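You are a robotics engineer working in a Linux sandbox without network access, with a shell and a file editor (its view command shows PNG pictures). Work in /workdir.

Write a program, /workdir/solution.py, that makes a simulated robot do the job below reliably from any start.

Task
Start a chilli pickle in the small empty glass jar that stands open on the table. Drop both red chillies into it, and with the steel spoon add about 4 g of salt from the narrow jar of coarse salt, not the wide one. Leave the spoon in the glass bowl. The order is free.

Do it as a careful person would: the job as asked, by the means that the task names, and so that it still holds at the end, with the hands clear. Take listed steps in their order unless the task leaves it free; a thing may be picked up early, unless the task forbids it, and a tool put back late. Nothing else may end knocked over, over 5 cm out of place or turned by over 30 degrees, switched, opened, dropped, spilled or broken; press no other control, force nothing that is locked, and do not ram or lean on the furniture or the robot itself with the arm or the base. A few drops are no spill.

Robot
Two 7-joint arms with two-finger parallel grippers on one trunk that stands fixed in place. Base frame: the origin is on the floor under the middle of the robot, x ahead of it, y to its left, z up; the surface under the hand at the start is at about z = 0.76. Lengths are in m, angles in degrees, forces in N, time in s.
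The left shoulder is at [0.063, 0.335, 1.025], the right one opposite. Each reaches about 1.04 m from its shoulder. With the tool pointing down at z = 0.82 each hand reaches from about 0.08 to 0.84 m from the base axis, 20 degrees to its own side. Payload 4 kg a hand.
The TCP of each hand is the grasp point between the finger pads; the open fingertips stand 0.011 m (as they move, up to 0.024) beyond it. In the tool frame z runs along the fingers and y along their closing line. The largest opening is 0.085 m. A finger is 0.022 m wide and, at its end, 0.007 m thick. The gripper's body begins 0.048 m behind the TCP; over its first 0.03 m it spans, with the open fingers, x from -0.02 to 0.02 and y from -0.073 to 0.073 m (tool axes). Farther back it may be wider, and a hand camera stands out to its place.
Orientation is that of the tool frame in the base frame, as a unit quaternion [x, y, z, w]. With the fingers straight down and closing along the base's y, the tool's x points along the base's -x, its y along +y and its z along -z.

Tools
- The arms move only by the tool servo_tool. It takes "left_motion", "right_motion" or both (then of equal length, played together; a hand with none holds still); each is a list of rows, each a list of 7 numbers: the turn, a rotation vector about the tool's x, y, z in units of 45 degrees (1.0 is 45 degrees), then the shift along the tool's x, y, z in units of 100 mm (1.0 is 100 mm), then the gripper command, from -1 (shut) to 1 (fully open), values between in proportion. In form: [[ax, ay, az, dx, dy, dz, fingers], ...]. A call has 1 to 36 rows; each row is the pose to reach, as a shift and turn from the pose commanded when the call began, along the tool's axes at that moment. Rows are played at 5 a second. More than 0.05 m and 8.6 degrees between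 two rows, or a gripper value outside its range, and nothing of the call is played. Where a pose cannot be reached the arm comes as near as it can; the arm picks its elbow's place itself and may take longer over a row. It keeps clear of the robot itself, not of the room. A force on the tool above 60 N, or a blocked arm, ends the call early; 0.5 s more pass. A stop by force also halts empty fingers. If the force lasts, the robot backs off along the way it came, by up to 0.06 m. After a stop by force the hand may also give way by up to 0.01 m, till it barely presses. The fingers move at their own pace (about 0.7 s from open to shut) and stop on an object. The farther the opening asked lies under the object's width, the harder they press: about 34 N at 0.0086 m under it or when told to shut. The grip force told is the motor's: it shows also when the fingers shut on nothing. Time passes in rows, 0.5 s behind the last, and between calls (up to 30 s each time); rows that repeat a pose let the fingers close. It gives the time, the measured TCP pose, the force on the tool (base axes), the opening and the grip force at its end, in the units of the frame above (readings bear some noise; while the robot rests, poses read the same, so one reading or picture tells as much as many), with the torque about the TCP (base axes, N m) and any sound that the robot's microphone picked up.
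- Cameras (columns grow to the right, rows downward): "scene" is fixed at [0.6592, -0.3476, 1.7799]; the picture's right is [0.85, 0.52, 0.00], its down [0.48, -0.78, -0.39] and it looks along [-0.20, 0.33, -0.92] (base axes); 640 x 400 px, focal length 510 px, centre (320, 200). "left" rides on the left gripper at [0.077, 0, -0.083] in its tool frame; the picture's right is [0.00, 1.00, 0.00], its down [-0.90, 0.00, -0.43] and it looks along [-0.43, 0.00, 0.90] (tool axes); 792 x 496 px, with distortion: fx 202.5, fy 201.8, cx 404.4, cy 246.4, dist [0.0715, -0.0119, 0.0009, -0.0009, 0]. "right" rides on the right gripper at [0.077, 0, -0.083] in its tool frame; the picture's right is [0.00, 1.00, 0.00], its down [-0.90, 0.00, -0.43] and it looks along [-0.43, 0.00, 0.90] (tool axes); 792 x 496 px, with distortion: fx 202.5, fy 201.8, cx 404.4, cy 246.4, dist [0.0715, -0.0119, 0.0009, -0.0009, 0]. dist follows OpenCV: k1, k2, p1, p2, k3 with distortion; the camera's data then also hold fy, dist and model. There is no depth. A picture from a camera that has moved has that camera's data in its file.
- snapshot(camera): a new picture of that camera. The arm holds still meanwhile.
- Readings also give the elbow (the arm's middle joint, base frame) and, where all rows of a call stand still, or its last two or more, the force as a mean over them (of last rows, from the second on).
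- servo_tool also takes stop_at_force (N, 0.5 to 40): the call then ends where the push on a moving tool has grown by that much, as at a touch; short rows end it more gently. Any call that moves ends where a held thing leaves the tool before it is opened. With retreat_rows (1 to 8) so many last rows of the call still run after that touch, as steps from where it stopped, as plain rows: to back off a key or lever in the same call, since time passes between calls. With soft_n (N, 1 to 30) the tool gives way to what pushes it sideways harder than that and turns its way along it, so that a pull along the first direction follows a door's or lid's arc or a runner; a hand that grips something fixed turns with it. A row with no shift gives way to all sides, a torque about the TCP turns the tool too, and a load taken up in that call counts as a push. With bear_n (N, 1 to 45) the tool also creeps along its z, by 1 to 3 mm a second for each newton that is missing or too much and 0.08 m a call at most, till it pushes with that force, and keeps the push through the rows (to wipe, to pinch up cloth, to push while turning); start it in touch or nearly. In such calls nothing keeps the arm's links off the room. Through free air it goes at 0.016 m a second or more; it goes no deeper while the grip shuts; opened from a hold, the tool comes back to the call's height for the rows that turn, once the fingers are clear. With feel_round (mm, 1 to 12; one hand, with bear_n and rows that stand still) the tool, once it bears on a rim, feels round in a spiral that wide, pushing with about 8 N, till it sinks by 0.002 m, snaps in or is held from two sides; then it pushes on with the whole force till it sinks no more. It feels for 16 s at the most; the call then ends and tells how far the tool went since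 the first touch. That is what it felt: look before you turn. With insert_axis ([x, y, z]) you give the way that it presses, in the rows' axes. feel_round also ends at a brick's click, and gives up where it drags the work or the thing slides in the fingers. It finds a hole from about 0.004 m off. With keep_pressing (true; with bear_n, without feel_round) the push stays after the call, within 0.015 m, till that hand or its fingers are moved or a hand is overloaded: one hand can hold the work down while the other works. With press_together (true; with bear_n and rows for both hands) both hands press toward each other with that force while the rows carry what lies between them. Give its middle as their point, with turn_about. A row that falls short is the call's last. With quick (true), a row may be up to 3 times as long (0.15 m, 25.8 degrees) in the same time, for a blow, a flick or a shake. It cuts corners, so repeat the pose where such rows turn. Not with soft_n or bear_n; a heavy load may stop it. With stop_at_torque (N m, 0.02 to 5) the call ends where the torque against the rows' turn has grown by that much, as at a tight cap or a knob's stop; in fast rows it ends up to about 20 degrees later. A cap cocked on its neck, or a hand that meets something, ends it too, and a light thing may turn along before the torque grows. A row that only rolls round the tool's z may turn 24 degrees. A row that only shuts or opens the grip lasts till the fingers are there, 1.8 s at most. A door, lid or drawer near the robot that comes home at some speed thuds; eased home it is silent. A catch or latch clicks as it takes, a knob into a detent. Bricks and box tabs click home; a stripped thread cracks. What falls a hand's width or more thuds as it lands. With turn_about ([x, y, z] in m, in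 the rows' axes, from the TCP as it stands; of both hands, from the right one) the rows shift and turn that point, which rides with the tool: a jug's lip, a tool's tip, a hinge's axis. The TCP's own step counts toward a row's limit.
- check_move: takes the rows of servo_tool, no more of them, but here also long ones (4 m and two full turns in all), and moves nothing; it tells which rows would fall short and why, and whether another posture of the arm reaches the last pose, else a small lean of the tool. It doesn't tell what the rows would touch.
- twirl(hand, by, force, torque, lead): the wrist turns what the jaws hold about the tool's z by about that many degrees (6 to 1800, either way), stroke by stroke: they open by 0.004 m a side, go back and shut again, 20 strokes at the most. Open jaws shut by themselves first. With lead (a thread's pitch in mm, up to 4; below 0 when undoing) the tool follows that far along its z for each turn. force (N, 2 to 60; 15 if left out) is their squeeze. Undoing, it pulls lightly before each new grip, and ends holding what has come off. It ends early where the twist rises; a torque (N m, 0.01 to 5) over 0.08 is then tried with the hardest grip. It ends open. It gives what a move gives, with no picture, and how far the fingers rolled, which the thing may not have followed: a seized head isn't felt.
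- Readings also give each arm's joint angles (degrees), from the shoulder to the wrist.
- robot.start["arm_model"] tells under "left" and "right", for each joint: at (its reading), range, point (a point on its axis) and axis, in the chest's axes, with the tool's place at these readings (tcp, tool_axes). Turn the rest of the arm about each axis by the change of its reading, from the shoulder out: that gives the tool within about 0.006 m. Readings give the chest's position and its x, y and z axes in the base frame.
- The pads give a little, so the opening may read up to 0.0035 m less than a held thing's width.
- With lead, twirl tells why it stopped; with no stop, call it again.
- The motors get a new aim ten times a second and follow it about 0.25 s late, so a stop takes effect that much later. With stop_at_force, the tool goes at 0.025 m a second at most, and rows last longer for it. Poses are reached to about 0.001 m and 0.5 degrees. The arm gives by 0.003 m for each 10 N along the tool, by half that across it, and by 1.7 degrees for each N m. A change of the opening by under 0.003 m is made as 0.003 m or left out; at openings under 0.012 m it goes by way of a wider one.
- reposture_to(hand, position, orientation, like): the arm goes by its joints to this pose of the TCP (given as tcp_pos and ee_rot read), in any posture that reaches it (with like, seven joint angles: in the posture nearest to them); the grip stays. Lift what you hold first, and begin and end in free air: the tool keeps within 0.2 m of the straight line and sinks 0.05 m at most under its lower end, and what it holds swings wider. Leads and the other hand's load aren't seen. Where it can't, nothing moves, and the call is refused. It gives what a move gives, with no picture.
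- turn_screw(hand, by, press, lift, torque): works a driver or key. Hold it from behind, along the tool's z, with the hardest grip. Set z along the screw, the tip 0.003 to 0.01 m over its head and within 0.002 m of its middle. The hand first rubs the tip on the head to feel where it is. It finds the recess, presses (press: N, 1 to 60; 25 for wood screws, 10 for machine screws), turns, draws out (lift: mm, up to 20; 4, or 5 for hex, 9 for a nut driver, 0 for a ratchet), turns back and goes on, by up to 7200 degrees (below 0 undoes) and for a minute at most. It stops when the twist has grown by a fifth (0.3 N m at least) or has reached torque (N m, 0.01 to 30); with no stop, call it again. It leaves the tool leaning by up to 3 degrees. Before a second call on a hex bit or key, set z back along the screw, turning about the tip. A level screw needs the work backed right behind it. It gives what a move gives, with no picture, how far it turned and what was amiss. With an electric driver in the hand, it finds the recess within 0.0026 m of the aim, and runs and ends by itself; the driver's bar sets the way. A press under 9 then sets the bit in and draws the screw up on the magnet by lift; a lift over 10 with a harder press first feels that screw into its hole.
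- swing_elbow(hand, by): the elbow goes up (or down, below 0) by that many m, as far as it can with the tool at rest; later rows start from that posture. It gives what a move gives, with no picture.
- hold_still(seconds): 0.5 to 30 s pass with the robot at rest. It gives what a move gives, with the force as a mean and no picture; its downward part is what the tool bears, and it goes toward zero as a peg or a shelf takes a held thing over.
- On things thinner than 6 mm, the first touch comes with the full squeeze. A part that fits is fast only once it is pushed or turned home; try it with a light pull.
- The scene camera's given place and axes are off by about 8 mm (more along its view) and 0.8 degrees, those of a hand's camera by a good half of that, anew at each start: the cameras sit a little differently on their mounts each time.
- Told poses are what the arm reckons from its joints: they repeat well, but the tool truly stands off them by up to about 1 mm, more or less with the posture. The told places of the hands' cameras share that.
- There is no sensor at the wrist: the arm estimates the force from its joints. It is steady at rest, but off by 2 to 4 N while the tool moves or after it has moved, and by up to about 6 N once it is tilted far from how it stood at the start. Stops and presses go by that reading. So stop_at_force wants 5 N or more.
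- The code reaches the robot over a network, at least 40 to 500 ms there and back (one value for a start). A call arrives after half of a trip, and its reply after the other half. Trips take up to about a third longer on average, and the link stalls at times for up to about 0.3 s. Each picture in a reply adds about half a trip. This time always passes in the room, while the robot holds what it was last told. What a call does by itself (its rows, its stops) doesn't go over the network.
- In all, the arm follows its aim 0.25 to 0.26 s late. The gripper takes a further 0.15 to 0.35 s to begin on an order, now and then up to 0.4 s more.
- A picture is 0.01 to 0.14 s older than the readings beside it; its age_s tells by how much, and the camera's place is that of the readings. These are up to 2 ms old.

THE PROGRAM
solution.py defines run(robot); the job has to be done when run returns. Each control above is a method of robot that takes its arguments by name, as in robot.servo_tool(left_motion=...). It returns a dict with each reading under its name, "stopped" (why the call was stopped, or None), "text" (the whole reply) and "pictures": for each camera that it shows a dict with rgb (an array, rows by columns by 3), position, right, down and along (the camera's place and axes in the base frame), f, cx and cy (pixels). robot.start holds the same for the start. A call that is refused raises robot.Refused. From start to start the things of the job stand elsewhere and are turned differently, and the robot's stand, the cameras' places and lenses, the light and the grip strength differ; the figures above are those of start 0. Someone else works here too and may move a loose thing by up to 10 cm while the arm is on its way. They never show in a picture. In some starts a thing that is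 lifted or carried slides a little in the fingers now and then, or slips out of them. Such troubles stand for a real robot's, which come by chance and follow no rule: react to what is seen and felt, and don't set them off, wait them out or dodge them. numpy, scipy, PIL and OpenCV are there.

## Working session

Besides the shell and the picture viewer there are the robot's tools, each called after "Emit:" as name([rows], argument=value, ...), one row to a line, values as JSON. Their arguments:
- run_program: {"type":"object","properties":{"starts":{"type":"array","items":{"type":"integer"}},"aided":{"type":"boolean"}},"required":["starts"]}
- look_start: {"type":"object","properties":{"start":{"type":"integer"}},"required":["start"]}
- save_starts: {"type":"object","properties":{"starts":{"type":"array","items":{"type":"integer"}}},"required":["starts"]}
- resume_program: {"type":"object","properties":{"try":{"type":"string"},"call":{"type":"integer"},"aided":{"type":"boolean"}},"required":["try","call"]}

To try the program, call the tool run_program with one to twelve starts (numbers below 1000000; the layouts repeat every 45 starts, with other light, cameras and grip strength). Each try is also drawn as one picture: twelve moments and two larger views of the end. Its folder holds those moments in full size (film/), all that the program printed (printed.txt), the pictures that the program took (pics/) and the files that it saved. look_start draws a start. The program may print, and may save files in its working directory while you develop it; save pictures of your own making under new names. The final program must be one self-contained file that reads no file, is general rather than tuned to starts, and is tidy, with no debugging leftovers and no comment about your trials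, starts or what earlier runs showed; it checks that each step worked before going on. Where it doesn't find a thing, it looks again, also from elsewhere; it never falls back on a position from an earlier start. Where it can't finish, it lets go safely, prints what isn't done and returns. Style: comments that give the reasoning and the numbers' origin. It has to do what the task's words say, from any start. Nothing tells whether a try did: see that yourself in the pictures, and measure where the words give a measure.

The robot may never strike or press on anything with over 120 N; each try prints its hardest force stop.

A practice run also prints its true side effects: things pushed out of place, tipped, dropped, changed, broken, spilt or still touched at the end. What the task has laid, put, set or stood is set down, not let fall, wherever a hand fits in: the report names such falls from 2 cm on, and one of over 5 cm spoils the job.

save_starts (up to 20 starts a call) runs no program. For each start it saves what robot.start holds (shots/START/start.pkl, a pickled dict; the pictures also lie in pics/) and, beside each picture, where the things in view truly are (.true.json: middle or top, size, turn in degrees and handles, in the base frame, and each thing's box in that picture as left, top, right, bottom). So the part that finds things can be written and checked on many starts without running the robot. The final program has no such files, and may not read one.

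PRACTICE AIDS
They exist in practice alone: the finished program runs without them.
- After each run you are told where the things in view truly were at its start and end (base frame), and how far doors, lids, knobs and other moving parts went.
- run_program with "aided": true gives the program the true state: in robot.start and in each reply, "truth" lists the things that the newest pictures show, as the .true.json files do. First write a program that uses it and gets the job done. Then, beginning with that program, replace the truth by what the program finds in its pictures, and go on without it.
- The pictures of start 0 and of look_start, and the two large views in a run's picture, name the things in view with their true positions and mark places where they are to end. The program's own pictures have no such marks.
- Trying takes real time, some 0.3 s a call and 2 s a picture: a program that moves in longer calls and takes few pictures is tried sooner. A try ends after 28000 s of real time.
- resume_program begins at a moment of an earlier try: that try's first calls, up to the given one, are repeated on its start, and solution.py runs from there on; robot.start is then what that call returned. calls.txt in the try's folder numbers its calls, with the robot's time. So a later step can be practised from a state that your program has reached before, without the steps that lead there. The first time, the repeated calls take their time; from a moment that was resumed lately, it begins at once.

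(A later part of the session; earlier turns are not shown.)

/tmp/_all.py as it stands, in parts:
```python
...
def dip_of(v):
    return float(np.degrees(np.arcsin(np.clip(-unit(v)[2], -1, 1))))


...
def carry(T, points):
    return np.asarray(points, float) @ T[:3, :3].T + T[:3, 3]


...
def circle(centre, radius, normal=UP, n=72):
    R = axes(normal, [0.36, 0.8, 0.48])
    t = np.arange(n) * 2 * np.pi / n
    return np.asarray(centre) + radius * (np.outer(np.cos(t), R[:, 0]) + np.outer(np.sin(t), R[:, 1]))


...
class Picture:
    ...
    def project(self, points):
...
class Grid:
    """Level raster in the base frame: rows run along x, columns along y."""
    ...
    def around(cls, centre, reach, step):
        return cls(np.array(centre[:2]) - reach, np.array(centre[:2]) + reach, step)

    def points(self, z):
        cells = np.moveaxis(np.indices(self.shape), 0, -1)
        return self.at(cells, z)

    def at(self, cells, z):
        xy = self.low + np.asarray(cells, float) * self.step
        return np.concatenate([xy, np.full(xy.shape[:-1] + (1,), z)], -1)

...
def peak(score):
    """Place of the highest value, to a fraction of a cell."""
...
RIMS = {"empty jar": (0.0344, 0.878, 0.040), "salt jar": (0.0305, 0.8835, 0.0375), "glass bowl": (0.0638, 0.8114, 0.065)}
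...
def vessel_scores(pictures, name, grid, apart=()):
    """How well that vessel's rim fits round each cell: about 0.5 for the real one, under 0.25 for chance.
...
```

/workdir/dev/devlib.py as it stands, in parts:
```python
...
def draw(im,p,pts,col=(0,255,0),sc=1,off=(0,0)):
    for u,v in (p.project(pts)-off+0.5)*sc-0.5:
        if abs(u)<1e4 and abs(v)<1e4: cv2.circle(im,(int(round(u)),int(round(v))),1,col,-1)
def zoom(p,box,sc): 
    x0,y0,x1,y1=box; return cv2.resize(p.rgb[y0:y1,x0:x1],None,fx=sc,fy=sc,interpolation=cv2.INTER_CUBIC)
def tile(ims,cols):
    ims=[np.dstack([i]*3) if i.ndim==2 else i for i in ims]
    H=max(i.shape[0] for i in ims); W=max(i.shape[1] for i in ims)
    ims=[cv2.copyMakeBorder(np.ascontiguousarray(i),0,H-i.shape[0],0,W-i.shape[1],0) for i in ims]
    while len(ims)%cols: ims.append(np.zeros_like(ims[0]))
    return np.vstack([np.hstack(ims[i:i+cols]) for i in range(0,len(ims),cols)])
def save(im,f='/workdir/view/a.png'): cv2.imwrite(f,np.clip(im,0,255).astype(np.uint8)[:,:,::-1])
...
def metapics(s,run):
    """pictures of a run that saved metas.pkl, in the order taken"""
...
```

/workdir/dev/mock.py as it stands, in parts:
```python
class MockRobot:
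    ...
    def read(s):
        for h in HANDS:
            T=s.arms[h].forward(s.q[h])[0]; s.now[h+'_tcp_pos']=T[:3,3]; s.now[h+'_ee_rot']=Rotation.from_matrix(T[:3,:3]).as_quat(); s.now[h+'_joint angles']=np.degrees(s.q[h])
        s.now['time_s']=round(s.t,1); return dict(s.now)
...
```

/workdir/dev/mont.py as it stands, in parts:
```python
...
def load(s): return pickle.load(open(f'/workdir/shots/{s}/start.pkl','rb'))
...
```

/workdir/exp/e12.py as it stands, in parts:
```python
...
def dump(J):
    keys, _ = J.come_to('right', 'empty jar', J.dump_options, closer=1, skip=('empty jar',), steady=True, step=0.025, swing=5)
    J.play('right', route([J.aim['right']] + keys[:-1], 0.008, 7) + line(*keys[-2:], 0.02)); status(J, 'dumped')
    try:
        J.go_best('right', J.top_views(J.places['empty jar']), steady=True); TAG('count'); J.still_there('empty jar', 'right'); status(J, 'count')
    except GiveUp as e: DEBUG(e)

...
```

```bash
cd /workdir && cat > /tmp/v.py <<'EOF'
exec(open('/workdir/dev/devlib.py').read())
Q=metapics(23,'020'); ims=[]
rim=np.array([0.965,0.308,0.8835])
for k in (9,10,14,16):
    p=Q[k]; u,v=p.project(rim).astype(int); box=(max(u-130,0),max(v-70,0),u+130,v+110); im=zoom(p,box,3.5).copy()
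    draw(im,p,circle(rim,0.0305,n=24),sc=3.5,off=box[:2]); ims.append(im)
save(tile(ims,2))
EOF
python3 /tmp/v.py; grep -h "check salt jar" runs/01[89]*/log.txt runs/020*/log.txt | cut -c1-130
```

```text
   check salt jar [0.7996 0.2822 0.8835] [0.0007 0.0012 0.    ] 0.58 dip 28 [[0.8, 0.282, 0.821]]
   check salt jar [0.8005 0.2828 0.8835] [0.0009 0.0006 0.    ] 0.56 dip 24 [[0.8, 0.282, 0.821]]
   check salt jar [0.8007 0.2829 0.8835] [0.0002 0.0001 0.001 ] 0.71 dip 42 [[0.8, 0.282, 0.821]]
   check salt jar [0.8559 0.035  0.8835] [-0.0015  0.0018  0.    ] 0.43 dip 27 [[0.858, 0.033, 0.821]]
   check salt jar [0.8553 0.0348 0.8835] [-0.0006 -0.0002  0.    ] 0.29 dip 23 [[0.858, 0.033, 0.821]]
   check salt jar [0.8539 0.0364 0.8835] [-0.0014  0.0017  0.001 ] 0.7 dip 40 [[0.856, 0.034, 0.821]]
   check salt jar [0.8549 0.374  0.8835] [0.0004 0.0003 0.    ] 0.58 dip 33 [[0.855, 0.375, 0.821]]
   check salt jar [0.8547 0.3737 0.8835] [-0.0002 -0.0002  0.    ] 0.41 dip 29 [[0.855, 0.375, 0.821]]
   check salt jar [0.8555 0.3741 0.8835] [0.0008 0.0003 0.001 ] 0.68 dip 45 [[0.855, 0.375, 0.821]]
   check salt jar [0.7408 0.2976 0.8835] [-0.0006 -0.0001  0.    ] 0.59 dip 30 [[0.74, 0.298, 0.821]]
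   check salt jar [0.741  0.2975 0.8835] [ 0.0002 -0.0001  0.    ] 0.57 dip 27 [[0.74, 0.298, 0.821]]
   check salt jar [0.7414 0.2973 0.8835] [ 0.0004 -0.0002  0.001 ] 0.78 dip 43 [[0.741, 0.298, 0.821]]
   check salt jar [1.0058 0.2667 0.8835] [-0.0007  0.0011  0.    ] 0.77 dip 40 [[1.007, 0.266, 0.821]]
   check salt jar [1.0062 0.266  0.8835] [ 0.0003 -0.0007  0.    ] 0.73 dip 33 [[1.007, 0.266, 0.821]]
   check salt jar [0.9684 0.1264 0.8835] [-0.0006  0.0003  0.    ] 0.56 dip 27 [[0.97, 0.126, 0.821]]
   check salt jar [0.9696 0.1259 0.8835] [ 0.0012 -0.0005  0.    ] 0.41 dip 24 [[0.97, 0.126, 0.821]]
   check salt jar [0.9695 0.1254 0.8835] [-0.     -0.0005  0.001 ] 0.69 dip 41 [[0.97, 0.125, 0.821]]
   check salt jar [0.846  0.3284 0.8835] [-0.0004 -0.0001  0.    ] 0.77 dip 47 [[0.847, 0.328, 0.821]]
   check salt jar [0.846  0.3284 0.8835] [0. 0. 0.] 0.73 dip 41 [[0.847, 0.328, 0.821]]
   check salt jar [0.8448 0.3275 0.8835] [-0.0012 -0.0009  0.001 ] 0.73 dip 47 [[0.846, 0.327, 0.821]]
   check salt jar [0.9819 0.1502 0.8835] [ 0.0003 -0.0006  0.    ] 0.63 dip 30 [[0.982, 0.15, 0.821]]
   check salt jar [0.9821 0.1504 0.8835] [0.0002 0.0002 0.    ] 0.62 dip 27 [[0.982, 0.15, 0.821]]
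   check salt jar [0.9821 0.1503 0.8835] [ 0.     -0.0001  0.001 ] 0.71 dip 43 [[0.982, 0.15, 0.821]]
   check salt jar [0.9643 0.3089 0.8835] [-0.0008  0.0007  0.    ] 0.22 dip 30 [[0.965, 0.308, 0.821]]
   check salt jar [0.9558 0.3058 0.8835] [-0.0085 -0.0032  0.    ] 0.17 dip 27 [[0.965, 0.308, 0.821]]
   check salt jar [0.9696 0.3125 0.8835] [0.0056 0.0033 0.    ] 0.22 dip 30 [[0.965, 0.308, 0.821]]
   check salt jar [0.9701 0.3128 0.8835] [0.0005 0.0002 0.    ] 0.19 dip 29 [[0.965, 0.308, 0.821]]
   check salt jar [0.9605 0.3073 0.8835] [-0.0096 -0.0055  0.    ] 0.23 dip 27 [[0.965, 0.308, 0.821]]
   check salt jar [0.9637 0.3091 0.8835] [0.0031 0.0018 0.    ] 0.21 dip 30 [[0.965, 0.308, 0.821]]
   check salt jar [0.9621 0.309  0.8835] [-0.0004  0.0002 -0.0006] 0.68 dip 43 [[0.963, 0.308, 0.821]]
   check salt jar [0.9628 0.3082 0.8835] [ 0.0007 -0.0009  0.    ] 0.75 dip 66 [[0.963, 0.308, 0.821]]
   check salt jar [0.9628 0.3075 0.8835] [-0.     -0.0007  0.    ] 0.74 dip 78 [[0.963, 0.308, 0.821]]
   check salt jar [0.934  0.3087 0.8835] [-0.0014 -0.001  -0.    ] 0.68 dip 79 [[0.934, 0.31, 0.821]]
   check salt jar [0.8879 0.1025 0.8835] [-0.0001  0.0003  0.    ] 0.59 dip 29 [[0.888, 0.102, 0.821]]
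   check salt jar [0.8874 0.1033 0.8835] [-0.0005  0.0007  0.    ] 0.57 dip 25 [[0.888, 0.102, 0.821]]
   check salt jar [0.887  0.1035 0.8835] [-0.0001 -0.0009 -0.001 ] 0.71 dip 42 [[0.887, 0.103, 0.821]]
   check salt jar [0.8872 0.103  0.8835] [ 0.0002 -0.0005  0.    ] 0.74 dip 66 [[0.887, 0.103, 0.821]]
   check salt jar [0.8871 0.1018 0.8835] [-0.0001 -0.0012  0.    ] 0.72 dip 80 [[0.887, 0.103, 0.821]]
   check salt jar [0.859  0.1026 0.8835] [ 0.0001 -0.001  -0.0005] 0.67 dip 81 [[0.859, 0.104, 0.821]]
   check salt jar [0.9729 0.0384 0.8835] [ 0.002  -0.0003  0.    ] 0.48 dip 29 [[0.971, 0.038, 0.821]]
   check salt jar [0.9733 0.0382 0.8835] [ 0.0004 -0.0002  0.    ] 0.66 dip 25 [[0.971, 0.038, 0.821]]
   check salt jar [0.9744 0.036  0.8835] [ 0.0013 -0.0012 -0.0007] 0.67 dip 43 [[0.972, 0.035, 0.821]]
   check salt jar [0.9736 0.0359 0.8835] [-0.0008 -0.0001  0.    ] 0.66 dip 65 [[0.972, 0.035, 0.821]]
   check salt jar [0.9739 0.0355 0.8835] [ 0.0003 -0.0004  0.    ] 0.66 dip 73 [[0.972, 0.035, 0.821]]
   check salt jar [0.9449 0.0374 0.8835] [-0.     -0.0004 -0.0006] 0.62 dip 74 [[0.944, 0.038, 0.821]]
   check salt jar [0.9867 0.1067 0.8835] [ 0.0003 -0.      0.    ] 0.69 dip 29 [[0.986, 0.108, 0.821]]
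   check salt jar [0.9879 0.1063 0.8835] [ 0.0012 -0.0004  0.    ] 0.6 dip 26 [[0.986, 0.108, 0.821]]
   check salt jar [0.989  0.1067 0.8835] [ 0.0018 -0.     -0.0029] 0.66 dip 41 [[0.988, 0.108, 0.821]]
   check salt jar [0.9882 0.1063 0.8835] [-0.0009 -0.0003  0.    ] 0.7 dip 29 [[0.988, 0.108, 0.821]]
   check salt jar [0.9895 0.1058 0.8835] [ 0.0013 -0.0005  0.    ] 0.63 dip 26 [[0.988, 0.108, 0.821]]
   check salt jar [0.9909 0.1041 0.8835] [ 0.0021 -0.0011 -0.0026] 0.69 dip 42 [[0.99, 0.105, 0.821]]
   check salt jar [0.9907 0.1045 0.8835] [-0.0002  0.0004  0.    ] 0.68 dip 66 [[0.99, 0.105, 0.821]]
   check salt jar [0.9899 0.1042 0.8835] [-0.0008 -0.0003  0.    ] 0.7 dip 72 [[0.99, 0.105, 0.821]]
   check salt jar [0.9617 0.1043 0.8835] [-0.0007 -0.002   0.0002] 0.7 dip 73 [[0.962, 0.105, 0.821]]
```

View /workdir/view/a.png

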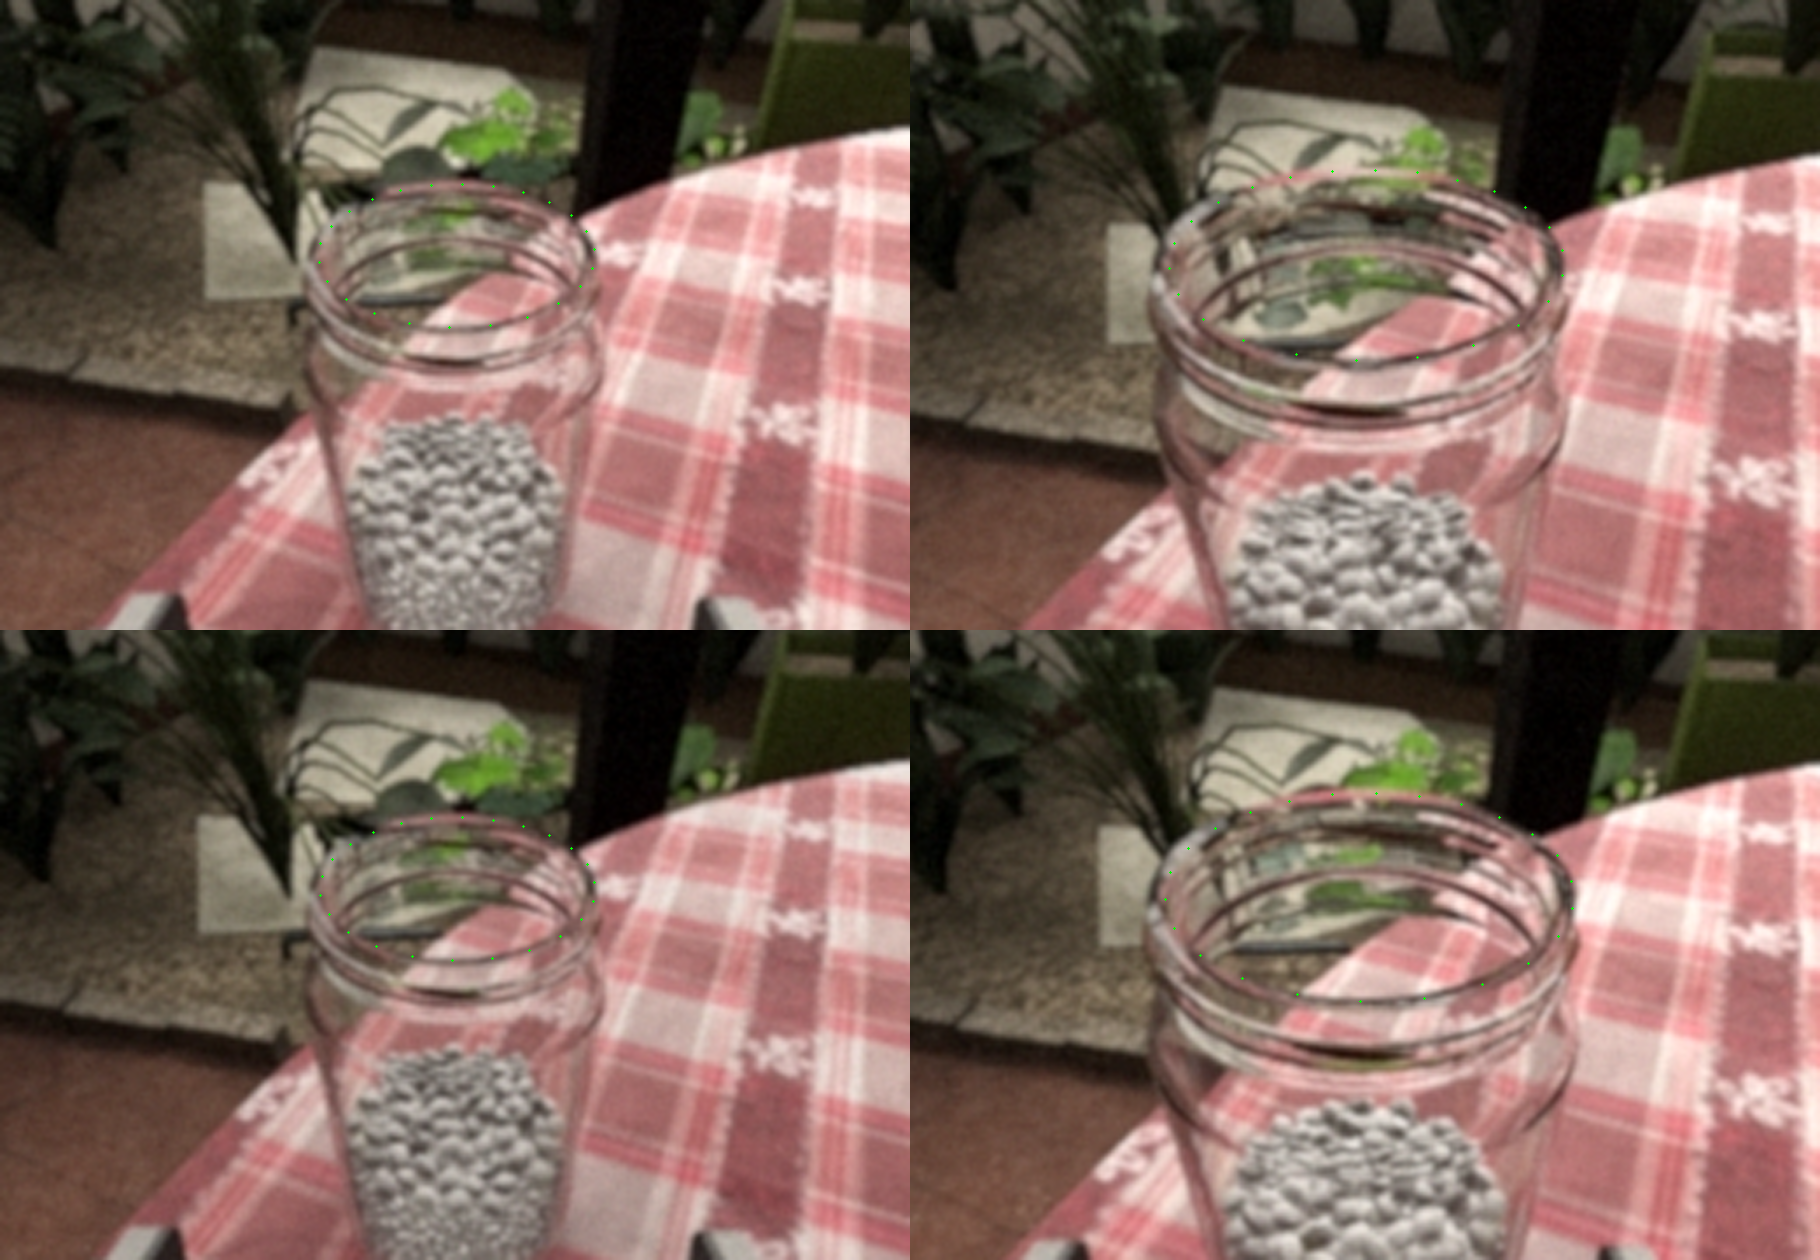

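```bash
cd /workdir && cat > /tmp/null.py <<'EOF'
exec(open('/workdir/dev/devlib.py').read())
DEBUG=lambda *a:None
rows=[]
for run,ss in (('020',(23,24,26)),('019',(12,20,22)),('018',(13,14,17,19))):
  for s in ss:
    for p in metapics(s,run):
        ch=p.m['chain']
        if ch[0]!='view' or ch[1] not in('find_again','still_there'): continue
        p.cover=[(*carry(p.tool,b[:3]),b[3]) for b in p.m['load'][p.name]]
        T={t['name']:np.array(t['centre']) for t in p.m['truth'] or []}
        for name in RIMS:
            if name not in T or abs(T[name][2]-{'empty jar':.819,'salt jar':.821,'glass bowl':.787}[name])>0.003: continue
            c=np.array([*T[name][:2],RIMS[name][1]])
            if np.linalg.norm(c-p.eye)>0.33: continue
            g=Grid.around(c,0.2,0.002); others=[v for k,v in p.m['places'].items() if k!=name]
            sc=vessel_scores([p],name,g,others); d=np.linalg.norm(g.points(0)[...,:2]-c[:2],axis=-1)
            rows.append((name,run,s,p.k,ch[1],dip_of(c-p.eye),sc[d<0.005].max(),sc[(d>0.012)&(d<0.05)].max(),sc[(d>0.012)&(d<0.15)].max()))
pickle.dump(rows,open('/tmp/null.pkl','wb'))
for name in RIMS:
    R=[r for r in rows if r[0]==name]; a=np.array([r[5:] for r in R])
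    print(name,len(R),'false<50',np.percentile(a[:,2],[50,90,99,100]).round(2),'false<150',np.percentile(a[:,3],[50,90,99,100]).round(2))
    f=[r for r in R if r[4]=='find_again']; print('  find_again true',np.round([r[6] for r in f],2),'\n  false',np.round([r[8] for r in f],2))
EOF
time python3 /tmp/null.py
```

```text
empty jar 236 false<50 [0.16 0.32 0.41 0.44] false<150 [0.25 0.39 0.66 0.69]
  find_again true [0.   0.57 0.54 0.59 0.35 0.09 0.54 0.53 0.62 0.5  0.22 0.6  0.57 0.65 0.58 0.56 0.56 0.51 0.52 0.57 0.54 0.52 0.66 0.55 0.57 0.62 0.52 0.33 0.25 0.46 0.58 0.56 0.44 0.54 0.56 0.49 0.54 0.4  0.29
 0.53] 
  false [0.08 0.22 0.17 0.3  0.16 0.17 0.19 0.22 0.27 0.24 0.31 0.23 0.21 0.17 0.3  0.2  0.17 0.14 0.27 0.26 0.37 0.26 0.33 0.26 0.3  0.17 0.22 0.31 0.22 0.38 0.66 0.69 0.14 0.68 0.33 0.23 0.2  0.16 0.14
 0.18]
salt jar 78 false<50 [0.14 0.23 0.27 0.27] false<150 [0.2  0.25 0.29 0.3 ]
  find_again true [0.54 0.41 0.52 0.52 0.41] 
  false [0.24 0.21 0.28 0.26 0.22]
glass bowl 122 false<50 [0.01 0.15 0.2  0.23] false<150 [0.12 0.21 0.27 0.35]
  find_again true [0.   0.55 0.4  0.27 0.47 0.33 0.   0.   0.3  0.22 0.37] 
  false [0.   0.21 0.13 0.11 0.14 0.15 0.1  0.06 0.11 0.15 0.14]
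real	0m22.385s
user	0m21.319s
sys	0m1.062s
```

```bash
cd /workdir && python3 - <<'EOF'
import pickle
rows=pickle.load(open('/tmp/null.pkl','rb'))
for r in rows:
    if r[0]=='empty jar' and (r[8]>0.4 or r[7]>0.35): print(r[1:5],*['%.2f'%x for x in r[5:]])
EOF
cat > /tmp/v.py <<'EOF'
exec(open('/workdir/dev/devlib.py').read())
DEBUG=lambda *a:None
rows=pickle.load(open('/tmp/null.pkl','rb')); ims=[]
R=sorted([r for r in rows if r[0]=='empty jar' and r[8]>0.4],key=lambda r:-r[8])
seen=set()
for r in R:
    if (r[1],r[2]) in seen: continue
    seen.add((r[1],r[2]))
    p=metapics(r[2],r[1])[r[3]]; c=np.array([*[t for t in p.m['truth'] if t['name']=='empty jar'][0]['centre'][:2],0.878])
    p.cover=[(*carry(p.tool,b[:3]),b[3]) for b in p.m['load'][p.name]]
    g=Grid.around(c,0.2,0.002); sc=vessel_scores([p],'empty jar',g,[v for k,v in p.m['places'].items() if k!='empty jar']); d=np.linalg.norm(g.points(0)[...,:2]-c[:2],axis=-1)
    cell,s=peak(sc*(d>0.012)*(d<0.15)); im=p.rgb.copy(); draw(im,p,circle(g.at(cell,0.878),0.0344,n=30)); cv2.putText(im,'%s %.2f true %.2f'%(r[1:4],s,r[6]),(5,20),0,0.6,(255,255,0),2); ims.append(im)
save(tile(ims[:6],2))
EOF
python3 /tmp/v.py
```

```text
('020', 23, 50, 'still_there') 58.15 0.47 0.36 0.36
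('020', 23, 57, 'still_there') 56.55 0.59 0.39 0.39
('020', 23, 58, 'still_there') 56.70 0.58 0.40 0.40
('020', 24, 38, 'still_there') 56.56 0.61 0.27 0.60
('020', 24, 46, 'still_there') 56.53 0.57 0.33 0.58
('020', 24, 52, 'still_there') 65.37 0.58 0.09 0.61
('020', 24, 54, 'still_there') 78.31 0.48 0.12 0.41
('020', 26, 42, 'still_there') 56.75 0.54 0.38 0.38
('020', 26, 44, 'still_there') 66.37 0.66 0.14 0.48
('020', 26, 46, 'still_there') 56.58 0.58 0.39 0.39
('020', 26, 48, 'still_there') 66.15 0.65 0.14 0.47
('020', 26, 52, 'still_there') 64.40 0.51 0.11 0.46
('020', 26, 53, 'still_there') 76.33 0.54 0.22 0.55
('020', 26, 54, 'still_there') 77.45 0.45 0.19 0.44
('019', 20, 40, 'still_there') 57.62 0.64 0.37 0.37
('019', 20, 42, 'still_there') 57.32 0.68 0.40 0.40
('018', 13, 33, 'still_there') 57.30 0.62 0.36 0.36
('018', 13, 37, 'still_there') 57.54 0.62 0.37 0.37
('018', 14, 43, 'still_there') 50.40 0.56 0.34 0.61
('018', 14, 44, 'find_again') 50.40 0.58 0.37 0.66
('018', 14, 45, 'find_again') 46.48 0.56 0.21 0.69
('018', 14, 47, 'find_again') 39.27 0.54 0.22 0.68
('018', 14, 50, 'still_there') 55.44 0.56 0.25 0.65
('018', 14, 51, 'still_there') 55.35 0.56 0.27 0.60
('018', 14, 52, 'still_there') 60.36 0.56 0.21 0.41
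('018', 14, 53, 'still_there') 60.51 0.52 0.20 0.41
('018', 14, 54, 'still_there') 64.16 0.63 0.41 0.41
('018', 17, 35, 'still_there') 53.84 0.60 0.36 0.36
('018', 17, 39, 'still_there') 56.22 0.61 0.44 0.44
('018', 19, 19, 'still_there') 20.32 0.13 0.08 0.49
('018', 19, 39, 'still_there') 56.77 0.65 0.41 0.41
```

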